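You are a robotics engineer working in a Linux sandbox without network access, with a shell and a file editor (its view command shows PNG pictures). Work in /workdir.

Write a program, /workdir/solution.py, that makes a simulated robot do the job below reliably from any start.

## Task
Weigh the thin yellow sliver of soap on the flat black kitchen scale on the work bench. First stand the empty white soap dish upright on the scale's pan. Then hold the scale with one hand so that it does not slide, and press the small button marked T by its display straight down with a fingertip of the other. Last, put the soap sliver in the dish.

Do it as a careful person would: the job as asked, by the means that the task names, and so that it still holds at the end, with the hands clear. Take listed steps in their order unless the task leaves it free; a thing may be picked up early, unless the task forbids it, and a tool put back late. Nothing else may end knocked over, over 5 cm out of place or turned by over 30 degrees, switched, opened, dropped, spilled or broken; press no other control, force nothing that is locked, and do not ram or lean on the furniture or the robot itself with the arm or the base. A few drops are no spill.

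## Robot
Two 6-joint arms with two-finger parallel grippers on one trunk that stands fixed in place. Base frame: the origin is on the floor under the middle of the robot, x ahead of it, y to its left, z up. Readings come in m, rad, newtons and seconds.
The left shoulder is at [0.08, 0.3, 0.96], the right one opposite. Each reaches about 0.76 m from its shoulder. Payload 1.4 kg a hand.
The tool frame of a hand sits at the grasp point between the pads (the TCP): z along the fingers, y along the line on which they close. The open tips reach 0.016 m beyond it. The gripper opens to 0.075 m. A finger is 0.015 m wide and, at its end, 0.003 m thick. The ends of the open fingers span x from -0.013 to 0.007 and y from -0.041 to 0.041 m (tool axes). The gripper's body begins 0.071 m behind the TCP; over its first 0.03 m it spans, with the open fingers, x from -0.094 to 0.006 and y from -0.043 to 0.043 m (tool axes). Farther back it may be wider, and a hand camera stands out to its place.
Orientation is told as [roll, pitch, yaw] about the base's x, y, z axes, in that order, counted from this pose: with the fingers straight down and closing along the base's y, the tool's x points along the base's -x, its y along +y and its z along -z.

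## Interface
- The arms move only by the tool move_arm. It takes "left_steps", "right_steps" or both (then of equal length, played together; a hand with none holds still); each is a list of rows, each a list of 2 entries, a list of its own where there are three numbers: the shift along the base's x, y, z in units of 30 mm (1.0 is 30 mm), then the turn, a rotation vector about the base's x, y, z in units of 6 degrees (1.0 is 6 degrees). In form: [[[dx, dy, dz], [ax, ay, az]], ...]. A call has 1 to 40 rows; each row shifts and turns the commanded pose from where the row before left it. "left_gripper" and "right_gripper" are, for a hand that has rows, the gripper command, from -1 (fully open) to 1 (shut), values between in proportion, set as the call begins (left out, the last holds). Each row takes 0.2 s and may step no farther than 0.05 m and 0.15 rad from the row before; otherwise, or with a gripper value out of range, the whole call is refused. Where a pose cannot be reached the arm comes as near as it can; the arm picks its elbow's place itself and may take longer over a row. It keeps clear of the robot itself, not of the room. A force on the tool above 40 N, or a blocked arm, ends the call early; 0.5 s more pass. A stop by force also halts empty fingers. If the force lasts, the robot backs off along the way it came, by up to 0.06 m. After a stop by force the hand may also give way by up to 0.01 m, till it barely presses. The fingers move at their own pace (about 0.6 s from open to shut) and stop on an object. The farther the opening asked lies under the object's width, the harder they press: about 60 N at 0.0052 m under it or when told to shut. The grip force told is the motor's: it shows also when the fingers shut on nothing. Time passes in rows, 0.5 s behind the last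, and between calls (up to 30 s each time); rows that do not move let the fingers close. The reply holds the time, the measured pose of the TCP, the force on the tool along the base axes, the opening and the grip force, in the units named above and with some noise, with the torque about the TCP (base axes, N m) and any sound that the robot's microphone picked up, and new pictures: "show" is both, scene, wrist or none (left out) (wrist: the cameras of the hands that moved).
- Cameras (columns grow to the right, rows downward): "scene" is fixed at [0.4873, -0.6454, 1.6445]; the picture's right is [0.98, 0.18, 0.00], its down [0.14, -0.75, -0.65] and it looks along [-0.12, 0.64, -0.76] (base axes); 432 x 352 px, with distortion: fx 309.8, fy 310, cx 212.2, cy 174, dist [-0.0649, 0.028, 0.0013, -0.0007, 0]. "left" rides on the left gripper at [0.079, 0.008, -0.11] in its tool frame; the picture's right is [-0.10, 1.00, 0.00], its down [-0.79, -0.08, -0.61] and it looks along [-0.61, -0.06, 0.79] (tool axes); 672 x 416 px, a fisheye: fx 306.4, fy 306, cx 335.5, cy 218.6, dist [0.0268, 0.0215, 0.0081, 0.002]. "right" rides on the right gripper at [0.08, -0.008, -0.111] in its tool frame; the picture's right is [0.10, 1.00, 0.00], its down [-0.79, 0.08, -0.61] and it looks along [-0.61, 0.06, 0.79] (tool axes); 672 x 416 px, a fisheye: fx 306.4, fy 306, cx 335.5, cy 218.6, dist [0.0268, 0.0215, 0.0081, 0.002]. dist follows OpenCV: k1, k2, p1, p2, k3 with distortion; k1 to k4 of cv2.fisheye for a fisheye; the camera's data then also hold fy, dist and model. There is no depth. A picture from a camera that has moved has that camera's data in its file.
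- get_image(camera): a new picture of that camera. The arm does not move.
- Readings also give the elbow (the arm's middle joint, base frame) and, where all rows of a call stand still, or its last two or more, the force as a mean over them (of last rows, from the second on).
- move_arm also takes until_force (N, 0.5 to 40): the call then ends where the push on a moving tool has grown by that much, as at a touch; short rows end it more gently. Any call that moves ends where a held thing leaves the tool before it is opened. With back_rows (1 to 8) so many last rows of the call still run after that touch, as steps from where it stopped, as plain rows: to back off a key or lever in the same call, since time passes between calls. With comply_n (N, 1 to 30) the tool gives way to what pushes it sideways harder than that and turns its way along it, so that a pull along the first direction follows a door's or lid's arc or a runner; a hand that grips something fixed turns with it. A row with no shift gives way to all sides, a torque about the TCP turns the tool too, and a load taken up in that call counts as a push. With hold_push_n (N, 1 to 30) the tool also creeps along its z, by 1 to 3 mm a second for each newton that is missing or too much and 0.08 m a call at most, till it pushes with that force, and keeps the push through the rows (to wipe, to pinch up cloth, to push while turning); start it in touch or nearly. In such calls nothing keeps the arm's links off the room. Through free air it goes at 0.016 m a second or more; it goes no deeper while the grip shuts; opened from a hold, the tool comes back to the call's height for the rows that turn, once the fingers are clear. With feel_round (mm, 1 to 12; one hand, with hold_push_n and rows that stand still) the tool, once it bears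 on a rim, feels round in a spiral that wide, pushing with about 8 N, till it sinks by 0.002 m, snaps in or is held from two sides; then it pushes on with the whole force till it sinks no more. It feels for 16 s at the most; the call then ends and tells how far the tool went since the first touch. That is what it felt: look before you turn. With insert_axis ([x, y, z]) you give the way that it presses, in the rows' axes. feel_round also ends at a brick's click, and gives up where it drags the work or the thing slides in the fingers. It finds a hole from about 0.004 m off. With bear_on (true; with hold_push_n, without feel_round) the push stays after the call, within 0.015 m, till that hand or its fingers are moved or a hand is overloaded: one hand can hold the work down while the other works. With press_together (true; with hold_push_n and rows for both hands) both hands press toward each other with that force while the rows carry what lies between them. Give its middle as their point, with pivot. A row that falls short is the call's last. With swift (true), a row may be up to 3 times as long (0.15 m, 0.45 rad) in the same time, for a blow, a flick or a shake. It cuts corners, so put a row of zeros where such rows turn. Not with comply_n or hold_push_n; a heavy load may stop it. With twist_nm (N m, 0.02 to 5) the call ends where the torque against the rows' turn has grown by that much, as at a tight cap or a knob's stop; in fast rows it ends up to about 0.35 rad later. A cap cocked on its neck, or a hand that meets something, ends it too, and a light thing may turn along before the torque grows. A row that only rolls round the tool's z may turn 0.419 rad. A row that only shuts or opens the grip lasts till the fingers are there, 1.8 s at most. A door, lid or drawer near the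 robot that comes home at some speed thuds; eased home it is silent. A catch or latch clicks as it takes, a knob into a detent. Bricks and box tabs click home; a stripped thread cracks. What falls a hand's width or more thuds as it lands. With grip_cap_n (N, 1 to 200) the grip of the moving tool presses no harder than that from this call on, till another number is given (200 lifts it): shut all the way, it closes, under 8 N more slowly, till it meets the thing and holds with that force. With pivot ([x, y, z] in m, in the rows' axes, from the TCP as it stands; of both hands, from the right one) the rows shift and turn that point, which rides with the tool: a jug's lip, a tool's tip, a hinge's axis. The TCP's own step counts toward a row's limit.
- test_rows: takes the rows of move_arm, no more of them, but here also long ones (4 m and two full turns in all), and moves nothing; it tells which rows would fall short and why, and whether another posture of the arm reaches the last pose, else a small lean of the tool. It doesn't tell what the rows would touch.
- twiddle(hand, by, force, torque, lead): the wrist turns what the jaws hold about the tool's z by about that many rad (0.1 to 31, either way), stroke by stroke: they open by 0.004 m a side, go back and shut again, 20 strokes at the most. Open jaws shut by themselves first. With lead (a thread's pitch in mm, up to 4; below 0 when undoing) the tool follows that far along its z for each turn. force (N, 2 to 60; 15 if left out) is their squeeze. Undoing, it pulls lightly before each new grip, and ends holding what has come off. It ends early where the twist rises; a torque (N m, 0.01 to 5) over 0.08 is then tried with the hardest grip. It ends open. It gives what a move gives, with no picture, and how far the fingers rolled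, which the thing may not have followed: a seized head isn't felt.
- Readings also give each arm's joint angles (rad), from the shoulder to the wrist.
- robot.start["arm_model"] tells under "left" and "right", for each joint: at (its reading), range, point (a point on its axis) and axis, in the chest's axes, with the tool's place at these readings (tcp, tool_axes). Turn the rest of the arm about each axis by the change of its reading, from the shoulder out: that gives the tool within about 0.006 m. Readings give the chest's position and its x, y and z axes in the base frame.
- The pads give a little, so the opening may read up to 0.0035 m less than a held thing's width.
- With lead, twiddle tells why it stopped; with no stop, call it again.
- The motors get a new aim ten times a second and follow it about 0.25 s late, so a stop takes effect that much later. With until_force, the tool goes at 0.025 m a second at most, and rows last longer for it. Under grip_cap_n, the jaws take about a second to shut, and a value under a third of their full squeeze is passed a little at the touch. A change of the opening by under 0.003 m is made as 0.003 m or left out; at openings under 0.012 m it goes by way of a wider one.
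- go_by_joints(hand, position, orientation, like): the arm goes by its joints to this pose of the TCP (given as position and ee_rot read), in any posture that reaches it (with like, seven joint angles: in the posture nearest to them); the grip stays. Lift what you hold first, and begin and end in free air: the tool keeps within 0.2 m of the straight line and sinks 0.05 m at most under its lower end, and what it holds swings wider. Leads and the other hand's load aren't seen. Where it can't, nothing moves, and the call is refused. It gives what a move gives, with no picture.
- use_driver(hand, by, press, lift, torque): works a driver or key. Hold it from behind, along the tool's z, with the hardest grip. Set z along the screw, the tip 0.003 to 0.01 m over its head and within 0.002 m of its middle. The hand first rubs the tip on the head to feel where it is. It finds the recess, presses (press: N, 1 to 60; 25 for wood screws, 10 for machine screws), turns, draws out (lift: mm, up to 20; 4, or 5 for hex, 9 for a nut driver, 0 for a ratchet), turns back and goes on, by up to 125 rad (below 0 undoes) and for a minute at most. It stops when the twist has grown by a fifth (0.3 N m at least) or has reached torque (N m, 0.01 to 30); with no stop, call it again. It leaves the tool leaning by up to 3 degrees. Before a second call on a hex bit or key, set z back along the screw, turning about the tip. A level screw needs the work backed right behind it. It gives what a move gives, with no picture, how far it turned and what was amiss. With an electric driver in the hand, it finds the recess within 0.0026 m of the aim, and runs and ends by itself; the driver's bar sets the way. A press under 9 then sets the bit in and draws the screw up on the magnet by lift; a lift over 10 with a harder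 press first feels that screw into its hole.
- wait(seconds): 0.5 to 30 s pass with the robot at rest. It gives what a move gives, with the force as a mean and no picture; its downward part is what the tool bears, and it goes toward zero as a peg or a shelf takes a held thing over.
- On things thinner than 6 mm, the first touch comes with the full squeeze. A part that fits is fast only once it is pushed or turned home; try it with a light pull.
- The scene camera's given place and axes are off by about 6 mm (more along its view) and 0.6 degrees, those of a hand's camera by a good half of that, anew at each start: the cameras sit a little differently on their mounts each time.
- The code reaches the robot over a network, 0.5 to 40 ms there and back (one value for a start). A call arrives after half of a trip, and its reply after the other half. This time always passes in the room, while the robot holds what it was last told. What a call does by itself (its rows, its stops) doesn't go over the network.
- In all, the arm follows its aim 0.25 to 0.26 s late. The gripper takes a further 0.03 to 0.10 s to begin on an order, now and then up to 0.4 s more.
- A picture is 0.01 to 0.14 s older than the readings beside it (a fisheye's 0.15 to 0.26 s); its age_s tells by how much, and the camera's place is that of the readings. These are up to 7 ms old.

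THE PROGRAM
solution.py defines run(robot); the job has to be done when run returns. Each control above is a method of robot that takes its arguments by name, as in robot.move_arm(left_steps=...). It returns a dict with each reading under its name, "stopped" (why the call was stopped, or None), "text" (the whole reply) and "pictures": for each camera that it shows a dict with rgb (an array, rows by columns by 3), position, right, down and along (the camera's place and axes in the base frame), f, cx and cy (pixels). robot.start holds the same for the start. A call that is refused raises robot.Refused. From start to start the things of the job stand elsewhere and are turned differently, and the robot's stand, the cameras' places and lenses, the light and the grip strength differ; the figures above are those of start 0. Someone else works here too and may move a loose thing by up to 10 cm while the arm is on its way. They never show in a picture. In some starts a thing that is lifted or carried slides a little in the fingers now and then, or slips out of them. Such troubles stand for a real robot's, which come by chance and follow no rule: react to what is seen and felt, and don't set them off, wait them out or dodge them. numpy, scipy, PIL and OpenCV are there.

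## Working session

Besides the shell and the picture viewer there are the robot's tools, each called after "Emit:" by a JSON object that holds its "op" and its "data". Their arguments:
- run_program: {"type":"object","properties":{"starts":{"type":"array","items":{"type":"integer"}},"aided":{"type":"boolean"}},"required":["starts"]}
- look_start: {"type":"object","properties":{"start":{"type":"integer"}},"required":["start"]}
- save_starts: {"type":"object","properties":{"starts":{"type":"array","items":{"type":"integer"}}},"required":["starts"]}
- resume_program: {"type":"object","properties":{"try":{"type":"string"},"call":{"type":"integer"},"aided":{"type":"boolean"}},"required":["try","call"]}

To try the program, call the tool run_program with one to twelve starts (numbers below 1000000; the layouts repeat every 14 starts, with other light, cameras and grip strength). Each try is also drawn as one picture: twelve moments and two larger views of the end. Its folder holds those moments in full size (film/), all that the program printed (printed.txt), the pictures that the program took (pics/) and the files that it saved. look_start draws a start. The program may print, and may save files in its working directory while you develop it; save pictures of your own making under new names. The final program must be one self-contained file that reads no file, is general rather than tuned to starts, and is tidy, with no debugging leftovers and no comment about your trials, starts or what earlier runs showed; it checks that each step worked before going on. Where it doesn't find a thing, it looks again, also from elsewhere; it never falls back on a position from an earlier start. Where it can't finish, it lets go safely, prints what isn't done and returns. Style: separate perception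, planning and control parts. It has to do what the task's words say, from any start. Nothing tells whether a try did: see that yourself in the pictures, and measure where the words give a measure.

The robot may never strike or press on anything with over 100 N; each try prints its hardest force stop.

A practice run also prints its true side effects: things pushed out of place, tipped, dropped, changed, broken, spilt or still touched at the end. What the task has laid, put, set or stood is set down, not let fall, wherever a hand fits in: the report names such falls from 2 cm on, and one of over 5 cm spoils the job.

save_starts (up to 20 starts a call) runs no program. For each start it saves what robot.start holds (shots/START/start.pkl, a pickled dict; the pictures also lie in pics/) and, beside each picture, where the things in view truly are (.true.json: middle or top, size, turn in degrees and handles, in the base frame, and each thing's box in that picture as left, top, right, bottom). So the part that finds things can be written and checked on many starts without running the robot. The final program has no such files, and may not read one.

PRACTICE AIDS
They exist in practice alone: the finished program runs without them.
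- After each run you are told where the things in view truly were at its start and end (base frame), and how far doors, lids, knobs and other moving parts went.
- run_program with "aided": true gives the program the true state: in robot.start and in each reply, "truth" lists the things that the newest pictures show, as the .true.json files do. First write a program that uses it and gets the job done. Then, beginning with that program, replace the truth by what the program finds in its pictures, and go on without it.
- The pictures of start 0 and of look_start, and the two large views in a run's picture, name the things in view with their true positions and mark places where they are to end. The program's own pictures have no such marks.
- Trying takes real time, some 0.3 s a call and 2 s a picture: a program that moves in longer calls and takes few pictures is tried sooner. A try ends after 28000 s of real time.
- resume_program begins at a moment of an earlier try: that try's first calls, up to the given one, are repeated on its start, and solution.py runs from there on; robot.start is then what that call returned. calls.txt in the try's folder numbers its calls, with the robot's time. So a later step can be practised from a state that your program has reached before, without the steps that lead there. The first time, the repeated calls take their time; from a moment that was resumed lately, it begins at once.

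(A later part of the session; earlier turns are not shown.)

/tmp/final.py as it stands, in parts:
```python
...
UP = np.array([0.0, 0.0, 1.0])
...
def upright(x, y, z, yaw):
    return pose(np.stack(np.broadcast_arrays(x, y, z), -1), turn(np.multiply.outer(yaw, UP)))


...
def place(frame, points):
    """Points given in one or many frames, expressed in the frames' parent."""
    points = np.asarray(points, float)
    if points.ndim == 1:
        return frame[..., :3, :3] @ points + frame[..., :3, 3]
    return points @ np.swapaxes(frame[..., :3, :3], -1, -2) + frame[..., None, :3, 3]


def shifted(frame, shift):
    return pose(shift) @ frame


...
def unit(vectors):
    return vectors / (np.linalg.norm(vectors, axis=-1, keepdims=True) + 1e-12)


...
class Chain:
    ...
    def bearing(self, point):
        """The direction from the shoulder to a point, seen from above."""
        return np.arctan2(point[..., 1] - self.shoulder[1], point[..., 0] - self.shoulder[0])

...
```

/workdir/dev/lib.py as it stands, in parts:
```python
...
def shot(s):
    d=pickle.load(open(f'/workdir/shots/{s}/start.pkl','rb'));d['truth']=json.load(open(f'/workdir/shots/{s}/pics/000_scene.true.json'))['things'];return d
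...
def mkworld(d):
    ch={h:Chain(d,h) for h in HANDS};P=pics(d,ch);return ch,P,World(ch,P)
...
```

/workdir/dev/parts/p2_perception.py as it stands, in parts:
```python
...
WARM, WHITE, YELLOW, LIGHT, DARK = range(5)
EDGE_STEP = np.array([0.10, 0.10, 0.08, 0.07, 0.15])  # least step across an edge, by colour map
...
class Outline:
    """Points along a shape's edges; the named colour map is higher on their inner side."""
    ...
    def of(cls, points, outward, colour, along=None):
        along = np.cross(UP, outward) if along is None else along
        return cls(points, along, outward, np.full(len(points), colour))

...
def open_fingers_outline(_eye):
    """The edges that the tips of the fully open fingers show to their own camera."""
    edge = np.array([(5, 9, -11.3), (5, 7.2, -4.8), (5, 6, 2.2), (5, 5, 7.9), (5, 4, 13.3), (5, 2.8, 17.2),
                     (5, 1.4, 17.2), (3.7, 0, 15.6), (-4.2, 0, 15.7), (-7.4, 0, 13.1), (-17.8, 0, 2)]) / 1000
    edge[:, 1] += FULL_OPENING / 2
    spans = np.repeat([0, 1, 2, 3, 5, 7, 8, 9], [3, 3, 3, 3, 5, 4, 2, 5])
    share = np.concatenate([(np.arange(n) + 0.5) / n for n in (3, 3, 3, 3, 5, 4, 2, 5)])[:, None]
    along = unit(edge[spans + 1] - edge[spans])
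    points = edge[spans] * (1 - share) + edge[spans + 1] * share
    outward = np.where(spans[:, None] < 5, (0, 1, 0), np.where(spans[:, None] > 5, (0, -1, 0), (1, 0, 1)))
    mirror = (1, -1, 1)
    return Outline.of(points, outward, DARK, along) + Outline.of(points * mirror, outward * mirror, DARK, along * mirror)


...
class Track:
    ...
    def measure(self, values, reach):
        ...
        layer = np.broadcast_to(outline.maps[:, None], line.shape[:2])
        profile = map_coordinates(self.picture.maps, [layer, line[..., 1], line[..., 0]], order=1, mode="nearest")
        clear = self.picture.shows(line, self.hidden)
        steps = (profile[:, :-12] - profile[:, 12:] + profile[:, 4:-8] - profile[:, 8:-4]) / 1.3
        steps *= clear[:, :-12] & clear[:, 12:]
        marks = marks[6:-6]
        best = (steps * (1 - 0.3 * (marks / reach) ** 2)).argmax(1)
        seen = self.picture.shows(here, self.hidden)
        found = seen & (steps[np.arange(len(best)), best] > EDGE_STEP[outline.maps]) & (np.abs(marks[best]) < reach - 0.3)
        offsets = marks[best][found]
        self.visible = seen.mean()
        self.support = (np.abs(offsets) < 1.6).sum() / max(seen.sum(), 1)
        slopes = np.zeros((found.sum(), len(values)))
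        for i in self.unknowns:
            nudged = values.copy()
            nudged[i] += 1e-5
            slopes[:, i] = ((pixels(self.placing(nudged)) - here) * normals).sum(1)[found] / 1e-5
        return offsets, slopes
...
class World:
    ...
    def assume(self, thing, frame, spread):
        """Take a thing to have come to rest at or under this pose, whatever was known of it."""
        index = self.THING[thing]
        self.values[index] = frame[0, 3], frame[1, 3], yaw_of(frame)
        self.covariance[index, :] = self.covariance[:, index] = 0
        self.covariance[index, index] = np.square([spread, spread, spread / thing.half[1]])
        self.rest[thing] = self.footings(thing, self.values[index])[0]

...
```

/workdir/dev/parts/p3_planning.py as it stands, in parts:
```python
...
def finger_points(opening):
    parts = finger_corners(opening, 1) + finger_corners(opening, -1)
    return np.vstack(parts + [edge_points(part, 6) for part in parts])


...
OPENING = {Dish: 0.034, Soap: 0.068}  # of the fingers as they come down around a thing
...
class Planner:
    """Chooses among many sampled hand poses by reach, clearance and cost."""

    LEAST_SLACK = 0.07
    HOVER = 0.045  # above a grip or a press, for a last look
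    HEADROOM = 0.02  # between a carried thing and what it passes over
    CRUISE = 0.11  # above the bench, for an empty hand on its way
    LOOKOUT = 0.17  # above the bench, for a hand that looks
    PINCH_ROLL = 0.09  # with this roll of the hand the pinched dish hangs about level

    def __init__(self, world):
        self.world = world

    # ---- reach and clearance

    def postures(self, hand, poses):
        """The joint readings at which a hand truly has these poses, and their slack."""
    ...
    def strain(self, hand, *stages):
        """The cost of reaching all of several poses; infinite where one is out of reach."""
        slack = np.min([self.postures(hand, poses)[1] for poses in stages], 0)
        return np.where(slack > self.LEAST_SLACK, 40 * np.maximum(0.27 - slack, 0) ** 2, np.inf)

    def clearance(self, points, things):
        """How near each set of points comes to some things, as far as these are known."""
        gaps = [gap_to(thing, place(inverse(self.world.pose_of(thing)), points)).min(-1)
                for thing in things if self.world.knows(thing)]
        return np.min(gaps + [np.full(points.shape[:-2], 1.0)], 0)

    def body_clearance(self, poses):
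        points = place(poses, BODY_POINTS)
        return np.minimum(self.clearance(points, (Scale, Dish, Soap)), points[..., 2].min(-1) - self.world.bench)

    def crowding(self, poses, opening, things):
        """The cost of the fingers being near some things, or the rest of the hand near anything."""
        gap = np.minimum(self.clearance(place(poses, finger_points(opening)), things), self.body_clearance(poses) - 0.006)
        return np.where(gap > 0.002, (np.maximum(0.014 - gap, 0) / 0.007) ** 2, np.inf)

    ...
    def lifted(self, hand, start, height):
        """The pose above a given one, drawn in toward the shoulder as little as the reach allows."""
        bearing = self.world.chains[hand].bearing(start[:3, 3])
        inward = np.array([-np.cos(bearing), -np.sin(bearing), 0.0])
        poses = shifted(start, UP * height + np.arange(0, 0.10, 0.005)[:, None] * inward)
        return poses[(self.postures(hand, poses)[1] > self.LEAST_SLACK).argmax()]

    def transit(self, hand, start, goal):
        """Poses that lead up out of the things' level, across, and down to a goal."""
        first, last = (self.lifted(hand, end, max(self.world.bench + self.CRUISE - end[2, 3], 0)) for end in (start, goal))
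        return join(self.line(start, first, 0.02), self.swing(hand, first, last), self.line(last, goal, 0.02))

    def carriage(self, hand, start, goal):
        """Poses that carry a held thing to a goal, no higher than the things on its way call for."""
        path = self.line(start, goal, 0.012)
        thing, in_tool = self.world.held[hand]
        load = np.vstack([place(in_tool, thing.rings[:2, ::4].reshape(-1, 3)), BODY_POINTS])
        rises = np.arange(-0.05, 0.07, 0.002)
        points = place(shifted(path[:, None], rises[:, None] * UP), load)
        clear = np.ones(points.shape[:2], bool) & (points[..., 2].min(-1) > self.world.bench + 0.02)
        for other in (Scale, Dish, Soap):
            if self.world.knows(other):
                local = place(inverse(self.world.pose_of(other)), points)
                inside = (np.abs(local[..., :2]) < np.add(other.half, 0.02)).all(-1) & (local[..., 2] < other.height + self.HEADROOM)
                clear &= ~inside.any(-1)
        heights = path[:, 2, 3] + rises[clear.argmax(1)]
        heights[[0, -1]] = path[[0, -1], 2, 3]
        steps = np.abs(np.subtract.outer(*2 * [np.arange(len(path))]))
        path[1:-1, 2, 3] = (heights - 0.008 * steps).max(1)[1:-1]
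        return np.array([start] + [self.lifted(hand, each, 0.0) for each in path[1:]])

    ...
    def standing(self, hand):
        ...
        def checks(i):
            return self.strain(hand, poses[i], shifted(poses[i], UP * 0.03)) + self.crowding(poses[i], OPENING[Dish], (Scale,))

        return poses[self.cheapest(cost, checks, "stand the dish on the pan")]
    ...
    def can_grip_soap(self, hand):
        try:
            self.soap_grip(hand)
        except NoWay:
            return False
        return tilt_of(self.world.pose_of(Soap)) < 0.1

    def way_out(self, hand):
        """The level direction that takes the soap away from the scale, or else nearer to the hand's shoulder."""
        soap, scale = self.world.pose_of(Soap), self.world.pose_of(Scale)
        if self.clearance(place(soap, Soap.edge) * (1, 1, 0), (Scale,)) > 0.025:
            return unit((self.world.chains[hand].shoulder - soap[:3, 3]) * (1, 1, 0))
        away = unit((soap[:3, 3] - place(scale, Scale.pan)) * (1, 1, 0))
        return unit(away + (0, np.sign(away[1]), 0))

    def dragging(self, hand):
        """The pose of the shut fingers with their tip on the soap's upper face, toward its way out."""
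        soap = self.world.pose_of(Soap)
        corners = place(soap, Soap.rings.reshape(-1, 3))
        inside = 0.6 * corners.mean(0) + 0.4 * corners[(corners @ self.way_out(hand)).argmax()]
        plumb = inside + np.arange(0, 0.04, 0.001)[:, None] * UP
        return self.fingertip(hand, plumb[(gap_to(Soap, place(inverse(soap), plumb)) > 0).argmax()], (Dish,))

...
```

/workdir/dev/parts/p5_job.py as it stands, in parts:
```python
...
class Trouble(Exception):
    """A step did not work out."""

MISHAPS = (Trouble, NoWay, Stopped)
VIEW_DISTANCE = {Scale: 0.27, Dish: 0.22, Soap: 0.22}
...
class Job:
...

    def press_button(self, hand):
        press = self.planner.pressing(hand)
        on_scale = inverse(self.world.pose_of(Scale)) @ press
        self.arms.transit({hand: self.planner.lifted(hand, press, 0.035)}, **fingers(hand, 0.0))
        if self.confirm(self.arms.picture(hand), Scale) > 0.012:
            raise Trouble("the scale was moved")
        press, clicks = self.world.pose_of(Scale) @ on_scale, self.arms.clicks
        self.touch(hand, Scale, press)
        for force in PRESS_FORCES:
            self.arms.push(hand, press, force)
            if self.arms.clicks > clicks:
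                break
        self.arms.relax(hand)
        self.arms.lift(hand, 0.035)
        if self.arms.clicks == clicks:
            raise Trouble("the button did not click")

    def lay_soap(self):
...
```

```bash
cd /workdir/dev; python - <<'E'
def rep(a,b):
    global s
    assert s.count(a)==1,(s.count(a),a)
    s=s.replace(a,b)
p='parts/p2_perception.py';s=open(p).read()
rep("""    return Outline.of(points, outward, DARK, along) + Outline.of(points * mirror, outward * mirror, DARK, along * mirror)
""","""    return (Outline.of(points, outward, DARK, along)
            + Outline.of(points * mirror, outward * mirror, DARK, along * mirror))
""")
rep("""        found = seen & (steps[np.arange(len(best)), best] > EDGE_STEP[outline.maps]) & (np.abs(marks[best]) < reach - 0.3)
""","""        strong = steps[np.arange(len(best)), best] > EDGE_STEP[outline.maps]
        found = seen & strong & (np.abs(marks[best]) < reach - 0.3)
""")
open(p,'w').write(s)
p='parts/p3_planning.py';s=open(p).read()
rep("""        gap = np.minimum(self.clearance(place(poses, finger_points(opening)), things), self.body_clearance(poses) - 0.006)
""","""        gap = self.clearance(place(poses, finger_points(opening)), things)
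        gap = np.minimum(gap, self.body_clearance(poses) - 0.006)
""")
rep("""        first, last = (self.lifted(hand, end, max(self.world.bench + self.CRUISE - end[2, 3], 0)) for end in (start, goal))
""","""        level = self.world.bench + self.CRUISE
        first, last = (self.lifted(hand, end, max(level - end[2, 3], 0)) for end in (start, goal))
""")
rep("""                inside = (np.abs(local[..., :2]) < np.add(other.half, 0.02)).all(-1) & (local[..., 2] < other.height + self.HEADROOM)
                clear &= ~inside.any(-1)
""","""                near = (np.abs(local[..., :2]) < np.add(other.half, 0.02)).all(-1)
                clear &= ~(near & (local[..., 2] < other.height + self.HEADROOM)).any(-1)
""")
rep("""        clear = np.ones(points.shape[:2], bool) & (points[..., 2].min(-1) > self.world.bench + 0.02)
""","""        clear = points[..., 2].min(-1) > self.world.bench + self.HEADROOM
""")
rep("""            return self.strain(hand, poses[i], shifted(poses[i], UP * 0.03)) + self.crowding(poses[i], OPENING[Dish], (Scale,))
""","""            above = shifted(poses[i], UP * 0.03)
            return self.strain(hand, poses[i], above) + self.crowding(poses[i], OPENING[Dish], (Scale,))
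""")
rep('''        """The level direction that takes the soap away from the scale, or else nearer to the hand's shoulder."""''',
    '''        """The level direction that takes the soap away from the scale, or else to an easier reach."""''')
rep("""            return unit((self.world.chains[hand].shoulder - soap[:3, 3]) * (1, 1, 0))
""","""            inward = (self.world.chains[hand].shoulder - soap[:3, 3]) * (1, 1, 0)
            return unit(inward) * (1 if np.linalg.norm(inward) > self.EASY_REACH else -1)
""")
rep("""    PINCH_ROLL =""","""    EASY_REACH = 0.42  # from the shoulder, seen from above
    PINCH_ROLL =""")
open(p,'w').write(s)
p='parts/p5_job.py';s=open(p).read()
rep("""        if self.arms.clicks == clicks:
            raise Trouble("the button did not click")
""","")
rep("""    def press_button(self, hand):
""","""    def press_button(self, hand):
        \"\"\"Press harder and harder till the button clicks; the display tells afterwards whether it worked.\"\"\"
""")
rep("MISHAPS = (Trouble, NoWay, Stopped)","MISHAPS = (Trouble, NoWay, Stopped, np.linalg.LinAlgError)")
open(p,'w').write(s)
E
cat > t20.py <<'E'
from lib import *
d=shot(0);ch,P,W=mkworld(d)
W.assume(Scale,upright(.52,-.02,0,0),.001);W.assume(Dish,upright(.538,-.02,0,.45),.001);PL=Planner(W)
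for y in (-.22,-.45):
  for x in (.32,.38,.5,.6,.65,.70):
    row=''
    for yaw in (0,45,75,90,105,135):
        b=ch['right'].bearing(np.array([x,y,0]))
        W.assume(Soap,upright(x,y,0,b+np.radians(yaw)),.001)
        ok=PL.can_grip_soap('right')
        if not ok:
            try: PL.dragging('right');ok='d'
            except NoWay: ok='X'
        row+=' '+('.' if ok is True or ok is np.True_ else ok)
    print(x,y,row,flush=True)
E
OMP_NUM_THREADS=1 python t20.py
```

```text
0.32 -0.22  . . . . . .
0.38 -0.22  . . . . . .
0.5 -0.22  . . . . . .
0.6 -0.22  . . . . . .
0.65 -0.22  . . . d d .
0.7 -0.22  . . d d d .
0.32 -0.45  . . . . . .
0.38 -0.45  . . . . . .
0.5 -0.45  . . . . . .
0.6 -0.45  . . . d . .
0.65 -0.45  . . d d d .
0.7 -0.45  . . d d d .
```

```bash
cd /workdir/dev; cat parts/p[1-5]_*.py > ../solution.py; cp ../solution.py final_v1.py; cd ..; python -c "import solution; print(solution.run)"; awk 'length>120' solution.py | wc -l; grep -n "open(\|pickle\|truth\|staged" solution.py; rm -rf __pycache__
```

```text
<function run at 0x7f7ee2bf9b20>
0
```

Emit:
{"op": "run_program", "data": {"starts": [1400,1401,1402,1403,1404,1405,1406]}}

```text
start 1400: the program ran to its end; ended at 141 s after 92 calls; force stops 0; side effects: none; picture: runs/018_start1400/film.png
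truly, at the start (base frame, m): soap dish middle [0.493, 0.178, 0.883], turned -13.0 degrees; kitchen scale pan top [0.538, -0.07, 0.878], turned -90.0 degrees; kitchen scale middle [0.52, -0.07, 0.869], turned -90.0 degrees; kitchen scale tare button middle [0.434, -0.125, 0.879], slid to -0.0 (shut 0.0, open 0.002); soap sliver middle [0.422, -0.364, 0.866], turned 126.0 degrees; soap dish top [0.493, 0.178, 0.865], turned -13.0 degrees; folded glasses middle [0.66, 0.34, 0.881], turned -98.0 degrees; measuring jug middle [0.7, 0.15, 0.932], turned -170.0 degrees; rechargeable battery middle [0.65, -0.22, 0.885], turned 90.0 degrees; rechargeable battery middle [0.67, -0.27, 0.885], turned 90.0 degrees; gum shield middle [0.763, 0.256, 0.867], turned 110.0 degrees; pegs drawer middle [0.532, 0.57, 0.665], slid to 0.0 (shut 0.0, open 0.35); silver bangle middle [0.77, 0.35, 0.865], turned 90.0 degrees; rechargeable battery middle [0.67, -0.17, 0.885], turned 90.0 degrees; rechargeable battery middle [0.65, -0.12, 0.885], turned 90.0 degrees; carbon monoxide alarm middle [0.701, -0.381, 0.899], turned -100.0 degrees
truly, at the end (base frame, m): soap dish middle [0.541, -0.073, 0.901], turned 22.0 degrees; kitchen scale pan top [0.538, -0.07, 0.878], turned -90.0 degrees; kitchen scale middle [0.52, -0.07, 0.869], turned -90.0 degrees; kitchen scale tare button middle [0.434, -0.125, 0.879], slid to -0.0 (shut 0.0, open 0.002); soap sliver middle [0.543, -0.073, 0.888], turned -161.0 degrees; soap dish top [0.541, -0.073, 0.883], turned 22.0 degrees; folded glasses middle [0.66, 0.34, 0.881], turned -98.0 degrees
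truly, parts that move: kitchen scale tare button slides from 0 (shut) to 2 (open) mm: -0 at the start, -0 to 2 on the way, -0 at the end; pegs drawer slides from 0 (shut) to 350 (open) mm: 0 at the start, 0 to 0 on the way, 0 at the end; ultrasonic start button slides from 0 (shut) to 3 (open) mm: -0 at the start, -0 to -0 on the way, -0 at the end; dental drawer slides from 0 (shut) to 350 (open) mm: 0 at the start, 0 to 0 on the way, 0 at the end; alarm test button slides from 0 (shut) to 3 (open) mm: -0 at the start, -0 to -0 on the way, -0 at the end; alarm battery contact slides from 0 (shut) to 2 (open) mm: -0 at the start, -0 to -0 on the way, -0 at the end; alarm battery cover turns from 0 (shut) to 165 (open) degrees: 165 at the start, 165 to 165 on the way, 165 at the end
Done: the soap lies in the dish on the tared scale.

start 1401: the program ran to its end; ended at 148 s after 93 calls; force stops 0; side effects: none; picture: runs/018_start1401/film.png
truly, at the start (base frame, m): soap dish middle [0.459, 0.213, 0.883], turned -54.0 degrees; kitchen scale pan top [0.561, 0.0, 0.878], turned -79.0 degrees; kitchen scale middle [0.543, -0.004, 0.869], turned -79.0 degrees; kitchen scale tare button middle [0.469, -0.075, 0.879], slid to -0.0 (shut 0.0, open 0.002); soap sliver middle [0.529, -0.315, 0.866], turned -110.0 degrees; soap dish top [0.459, 0.213, 0.865], turned -54.0 degrees; rechargeable battery middle [0.7, -0.17, 0.885], turned 90.0 degrees; rechargeable battery middle [0.72, -0.22, 0.885], turned 90.0 degrees; carbon monoxide alarm middle [0.751, -0.331, 0.899], turned -100.0 degrees; alarm test button middle [0.753, -0.312, 0.937], slid to -0.0 (shut 0.0, open 0.003); refill pot middle [0.73, -0.46, 0.9], turned 90.0 degrees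; rechargeable battery middle [0.72, -0.12, 0.885], turned 90.0 degrees; rechargeable battery middle [0.7, -0.07, 0.885], turned 90.0 degrees; travel pot middle [0.71, -0.545, 0.892], turned 90.0 degrees; folded glasses middle [0.71, 0.39, 0.881], turned -98.0 degrees; dental drawer middle [0.582, 0.0, 0.665], slid to 0.0 (shut 0.0, open 0.35)
truly, at the end (base frame, m): soap dish middle [0.56, -0.002, 0.901], turned -144.0 degrees; kitchen scale pan top [0.561, 0.0, 0.878], turned -79.0 degrees; kitchen scale middle [0.543, -0.004, 0.869], turned -79.0 degrees; kitchen scale tare button middle [0.469, -0.075, 0.879], slid to -0.0 (shut 0.0, open 0.002); soap sliver middle [0.562, 0.001, 0.888], turned -147.0 degrees; soap dish top [0.56, -0.002, 0.883], turned -144.0 degrees
truly, parts that move: kitchen scale tare button slides from 0 (shut) to 2 (open) mm: -0 at the start, -0 to 2 on the way, -0 at the end; alarm test button slides from 0 (shut) to 3 (open) mm: -0 at the start, -0 to -0 on the way, -0 at the end; dental drawer slides from 0 (shut) to 350 (open) mm: 0 at the start, 0 to 0 on the way, 0 at the end; alarm battery contact slides from 0 (shut) to 2 (open) mm: -0 at the start, -0 to -0 on the way, -0 at the end; alarm battery cover turns from 0 (shut) to 165 (open) degrees: 165 at the start, 165 to 165 on the way, 165 at the end
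Done: the soap lies in the dish on the tared scale.

start 1402: the program ran to its end; ended at 138 s after 88 calls; force stops 0; side effects: none; picture: runs/018_start1402/film.png
truly, at the start (base frame, m): soap dish middle [0.519, 0.19, 0.883], turned -84.0 degrees; kitchen scale pan top [0.527, -0.06, 0.878], turned -68.0 degrees; kitchen scale middle [0.51, -0.067, 0.869], turned -68.0 degrees; kitchen scale tare button middle [0.451, -0.15, 0.879], slid to -0.0 (shut 0.0, open 0.002); soap sliver middle [0.441, -0.311, 0.866], turned 20.0 degrees; soap dish top [0.519, 0.19, 0.865], turned -84.0 degrees; folded glasses middle [0.71, 0.34, 0.881], turned -98.0 degrees; rechargeable battery middle [0.7, -0.22, 0.885], turned 90.0 degrees; rechargeable battery middle [0.72, -0.27, 0.885], turned 90.0 degrees; rechargeable battery middle [0.72, -0.17, 0.885], turned 90.0 degrees; rechargeable battery middle [0.7, -0.12, 0.885], turned 90.0 degrees; carbon monoxide alarm middle [0.751, -0.381, 0.899], turned -100.0 degrees; alarm test button middle [0.753, -0.362, 0.937], slid to -0.0 (shut 0.0, open 0.003); dental drawer middle [0.582, -0.05, 0.665], slid to 0.0 (shut 0.0, open 0.35); refill pot middle [0.73, -0.51, 0.9], turned 90.0 degrees; measuring jug middle [0.75, 0.15, 0.932], turned -170.0 degrees
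truly, at the end (base frame, m): soap dish middle [0.528, -0.065, 0.901], turned -150.0 degrees; kitchen scale pan top [0.527, -0.06, 0.878], turned -68.0 degrees; kitchen scale middle [0.51, -0.067, 0.869], turned -68.0 degrees; kitchen scale tare button middle [0.451, -0.15, 0.879], slid to -0.0 (shut 0.0, open 0.002); soap sliver middle [0.528, -0.063, 0.888], turned 31.0 degrees; soap dish top [0.528, -0.065, 0.883], turned -150.0 degrees
truly, parts that move: kitchen scale tare button slides from 0 (shut) to 2 (open) mm: -0 at the start, -0 to 2 on the way, -0 at the end; alarm test button slides from 0 (shut) to 3 (open) mm: -0 at the start, -0 to -0 on the way, -0 at the end; dental drawer slides from 0 (shut) to 350 (open) mm: 0 at the start, 0 to 0 on the way, 0 at the end; alarm battery contact slides from 0 (shut) to 2 (open) mm: -0 at the start, -0 to -0 on the way, -0 at the end; alarm battery cover turns from 0 (shut) to 165 (open) degrees: 165 at the start, 165 to 165 on the way, 165 at the end
Done: the soap lies in the dish on the tared scale.

start 1403: the program ran to its end; ended at 138 s after 86 calls; force stops 0; side effects: none; picture: runs/018_start1403/film.png
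truly, at the start (base frame, m): soap dish middle [0.415, 0.151, 0.883], turned 45.0 degrees; kitchen scale pan top [0.515, -0.06, 0.878], turned -103.0 degrees; kitchen scale middle [0.497, -0.056, 0.869], turned -103.0 degrees; kitchen scale tare button middle [0.401, -0.09, 0.879], slid to -0.0 (shut 0.0, open 0.002); soap sliver middle [0.45, -0.33, 0.866], turned 51.0 degrees; soap dish top [0.415, 0.151, 0.865], turned 45.0 degrees; folded glasses middle [0.66, 0.34, 0.881], turned -98.0 degrees; rechargeable battery middle [0.65, -0.22, 0.885], turned 90.0 degrees; rechargeable battery middle [0.67, -0.27, 0.885], turned 90.0 degrees; rechargeable battery middle [0.67, -0.17, 0.885], turned 90.0 degrees; rechargeable battery middle [0.65, -0.12, 0.885], turned 90.0 degrees; carbon monoxide alarm middle [0.701, -0.381, 0.899], turned -100.0 degrees; alarm test button middle [0.703, -0.362, 0.937], slid to -0.0 (shut 0.0, open 0.003); measuring jug middle [0.7, 0.15, 0.932], turned -170.0 degrees; refill pot middle [0.68, -0.51, 0.9], turned 90.0 degrees; rechargeable battery middle [0.67, -0.07, 0.885], turned 90.0 degrees
truly, at the end (base frame, m): soap dish middle [0.513, -0.061, 0.901], turned 30.0 degrees; kitchen scale pan top [0.515, -0.06, 0.878], turned -103.0 degrees; kitchen scale middle [0.497, -0.056, 0.869], turned -103.0 degrees; kitchen scale tare button middle [0.401, -0.09, 0.879], slid to -0.0 (shut 0.0, open 0.002); soap sliver middle [0.514, -0.06, 0.888], turned 32.0 degrees; soap dish top [0.513, -0.061, 0.883], turned 30.0 degrees; folded glasses middle [0.66, 0.34, 0.881], turned -98.0 degrees
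truly, parts that move: kitchen scale tare button slides from 0 (shut) to 2 (open) mm: -0 at the start, -0 to 2 on the way, -0 at the end; alarm test button slides from 0 (shut) to 3 (open) mm: -0 at the start, -0 to -0 on the way, -0 at the end; dental drawer slides from 0 (shut) to 350 (open) mm: 0 at the start, 0 to 0 on the way, 0 at the end; alarm battery contact slides from 0 (shut) to 2 (open) mm: -0 at the start, -0 to -0 on the way, -0 at the end; alarm battery cover turns from 0 (shut) to 165 (open) degrees: 165 at the start, 165 to 165 on the way, 165 at the end
Done: the soap lies in the dish on the tared scale.

start 1404: the program ran to its end; ended at 134 s after 86 calls; force stops 0; side effects: none; picture: runs/018_start1404/film.png
truly, at the start (base frame, m): soap dish middle [0.485, 0.149, 0.883], turned 97.0 degrees; kitchen scale pan top [0.538, -0.02, 0.878], turned -90.0 degrees; kitchen scale middle [0.52, -0.02, 0.869], turned -90.0 degrees; kitchen scale tare button middle [0.434, -0.075, 0.879], slid to -0.0 (shut 0.0, open 0.002); soap sliver middle [0.41, -0.186, 0.866], turned 26.0 degrees; soap dish top [0.485, 0.149, 0.865], turned 97.0 degrees; folded glasses middle [0.66, 0.39, 0.881], turned -98.0 degrees; rechargeable battery middle [0.65, -0.17, 0.885], turned 90.0 degrees; rechargeable battery middle [0.67, -0.22, 0.885], turned 90.0 degrees; carbon monoxide alarm middle [0.701, -0.331, 0.899], turned -100.0 degrees; alarm test button middle [0.703, -0.312, 0.937], slid to -0.0 (shut 0.0, open 0.003); refill pot middle [0.68, -0.46, 0.9], turned 90.0 degrees; rechargeable battery middle [0.67, -0.12, 0.885], turned 90.0 degrees; measuring jug middle [0.7, 0.2, 0.932], turned -170.0 degrees; rechargeable battery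 middle [0.65, -0.07, 0.885], turned 90.0 degrees; travel pot middle [0.66, -0.545, 0.892], turned 90.0 degrees
truly, at the end (base frame, m): soap dish middle [0.538, -0.022, 0.901], turned 30.0 degrees; kitchen scale pan top [0.538, -0.02, 0.878], turned -90.0 degrees; kitchen scale middle [0.52, -0.02, 0.869], turned -90.0 degrees; kitchen scale tare button middle [0.434, -0.075, 0.879], slid to -0.0 (shut 0.0, open 0.002); soap sliver middle [0.534, -0.023, 0.888], turned 30.0 degrees; soap dish top [0.538, -0.022, 0.883], turned 30.0 degrees; folded glasses middle [0.66, 0.39, 0.881], turned -98.0 degrees; refill pot middle [0.68, -0.46, 0.9], turned 90.0 degrees; travel pot middle [0.66, -0.545, 0.892], turned 90.0 degrees
truly, parts that move: kitchen scale tare button slides from 0 (shut) to 2 (open) mm: -0 at the start, -0 to 2 on the way, -0 at the end; alarm test button slides from 0 (shut) to 3 (open) mm: -0 at the start, -0 to -0 on the way, -0 at the end; dental drawer slides from 0 (shut) to 350 (open) mm: 0 at the start, 0 to 0 on the way, 0 at the end; alarm battery contact slides from 0 (shut) to 2 (open) mm: -0 at the start, -0 to -0 on the way, -0 at the end; alarm battery cover turns from 0 (shut) to 165 (open) degrees: 165 at the start, 165 to 165 on the way, 165 at the end; tester contact slides from 0 (shut) to 2 (open) mm: -0 at the start, -0 to -0 on the way, -0 at the end
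Done: the soap lies in the dish on the tared scale.

start 1405: the program ran to its end; ended at 141 s after 92 calls; force stops 0; side effects: none; picture: runs/018_start1405/film.png
truly, at the start (base frame, m): soap dish middle [0.479, 0.207, 0.883], turned 44.0 degrees; kitchen scale pan top [0.478, -0.1, 0.878], turned -56.0 degrees; kitchen scale middle [0.463, -0.11, 0.869], turned -56.0 degrees; kitchen scale tare button middle [0.423, -0.204, 0.879], slid to -0.0 (shut 0.0, open 0.002); soap sliver middle [0.612, -0.398, 0.866], turned -2.0 degrees; soap dish top [0.479, 0.207, 0.865], turned 44.0 degrees; folded glasses middle [0.66, 0.34, 0.881], turned -98.0 degrees; rechargeable battery middle [0.65, -0.22, 0.885], turned 90.0 degrees; rechargeable battery middle [0.67, -0.27, 0.885], turned 90.0 degrees; rechargeable battery middle [0.67, -0.17, 0.885], turned 90.0 degrees; rechargeable battery middle [0.65, -0.12, 0.885], turned 90.0 degrees; carbon monoxide alarm middle [0.701, -0.381, 0.899], turned -100.0 degrees; alarm test button middle [0.703, -0.362, 0.937], slid to -0.0 (shut 0.0, open 0.003); measuring jug middle [0.7, 0.15, 0.932], turned -170.0 degrees; refill pot middle [0.68, -0.51, 0.9], turned 90.0 degrees; rechargeable battery middle [0.67, -0.07, 0.885], turned 90.0 degrees
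truly, at the end (base frame, m): soap dish middle [0.483, -0.108, 0.901], turned 24.0 degrees; kitchen scale pan top [0.478, -0.1, 0.878], turned -56.0 degrees; kitchen scale middle [0.463, -0.11, 0.869], turned -56.0 degrees; kitchen scale tare button middle [0.423, -0.204, 0.879], slid to -0.0 (shut 0.0, open 0.002); soap sliver middle [0.485, -0.106, 0.888], turned 26.0 degrees; soap dish top [0.483, -0.108, 0.883], turned 24.0 degrees; folded glasses middle [0.66, 0.34, 0.881], turned -98.0 degrees
truly, parts that move: kitchen scale tare button slides from 0 (shut) to 2 (open) mm: -0 at the start, -0 to 2 on the way, -0 at the end; alarm test button slides from 0 (shut) to 3 (open) mm: -0 at the start, -0 to -0 on the way, -0 at the end; ultrasonic start button slides from 0 (shut) to 3 (open) mm: -0 at the start, -0 to -0 on the way, -0 at the end; dental drawer slides from 0 (shut) to 350 (open) mm: 0 at the start, 0 to 0 on the way, 0 at the end; alarm battery cover turns from 0 (shut) to 165 (open) degrees: 165 at the start, 165 to 165 on the way, 165 at the end; teal toothbrush button slides from 0 (shut) to 3 (open) mm: -0 at the start, -0 to -0 on the way, -0 at the end
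Done: the soap lies in the dish on the tared scale.

start 1406: the program ran to its end; ended at 148 s after 87 calls; force stops 0; side effects: none; picture: runs/018_start1406/film.png
truly, at the start (base frame, m): soap dish middle [0.517, 0.347, 0.883], turned -70.0 degrees; kitchen scale pan top [0.555, -0.042, 0.878], turned -93.0 degrees; kitchen scale middle [0.537, -0.041, 0.869], turned -93.0 degrees; kitchen scale tare button middle [0.448, -0.092, 0.879], slid to -0.0 (shut 0.0, open 0.002); soap sliver middle [0.565, -0.199, 0.866], turned -74.0 degrees; soap dish top [0.517, 0.347, 0.865], turned -70.0 degrees; rechargeable battery middle [0.72, -0.17, 0.885], turned 90.0 degrees; refill pot middle [0.73, -0.41, 0.9], turned 90.0 degrees; rechargeable battery middle [0.7, -0.12, 0.885], turned 90.0 degrees; carbon monoxide alarm middle [0.751, -0.281, 0.899], turned -100.0 degrees; alarm test button middle [0.753, -0.262, 0.937], slid to -0.0 (shut 0.0, open 0.003); travel pot middle [0.71, -0.495, 0.892], turned 90.0 degrees; pegs drawer middle [0.582, 0.67, 0.665], slid to 0.0 (shut 0.0, open 0.35); plasters drawer middle [0.582, -0.57, 0.665], slid to 0.0 (shut 0.0, open 0.35); rechargeable battery middle [0.72, -0.07, 0.885], turned 90.0 degrees; folded glasses middle [0.71, 0.44, 0.881], turned -98.0 degrees
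truly, at the end (base frame, m): soap dish middle [0.558, -0.046, 0.901], turned -144.0 degrees; kitchen scale pan top [0.555, -0.042, 0.878], turned -93.0 degrees; kitchen scale middle [0.537, -0.041, 0.869], turned -93.0 degrees; kitchen scale tare button middle [0.448, -0.092, 0.879], slid to -0.0 (shut 0.0, open 0.002); soap sliver middle [0.556, -0.047, 0.888], turned 31.0 degrees; soap dish top [0.558, -0.046, 0.883], turned -144.0 degrees
truly, parts that move: kitchen scale tare button slides from 0 (shut) to 2 (open) mm: -0 at the start, -0 to 2 on the way, -0 at the end; alarm test button slides from 0 (shut) to 3 (open) mm: -0 at the start, -0 to -0 on the way, -0 at the end; pegs drawer slides from 0 (shut) to 350 (open) mm: 0 at the start, 0 to 0 on the way, 0 at the end; plasters drawer slides from 0 (shut) to 350 (open) mm: 0 at the start, 0 to 0 on the way, 0 at the end; dental drawer slides from 0 (shut) to 350 (open) mm: 0 at the start, 0 to 0 on the way, 0 at the end; ultrasonic start button slides from 0 (shut) to 3 (open) mm: -0 at the start, -0 to -0 on the way, -0 at the end; alarm battery contact slides from 0 (shut) to 2 (open) mm: -0 at the start, -0 to -0 on the way, -0 at the end; alarm battery cover turns from 0 (shut) to 165 (open) degrees: 165 at the start, 165 to 165 on the way, 165 at the end
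Done: the soap lies in the dish on the tared scale.
```

```bash
cd /workdir; cmp solution.py dev/final_v1.py && echo same; wc solution.py; ls runs | tail -12
```

```text
same
 1708  9425 83258 solution.py
017_start11
017_start6
017_start7
017_start8
017_start9
018_start1400
018_start1401
018_start1402
018_start1403
018_start1404
018_start1405
018_start1406
```

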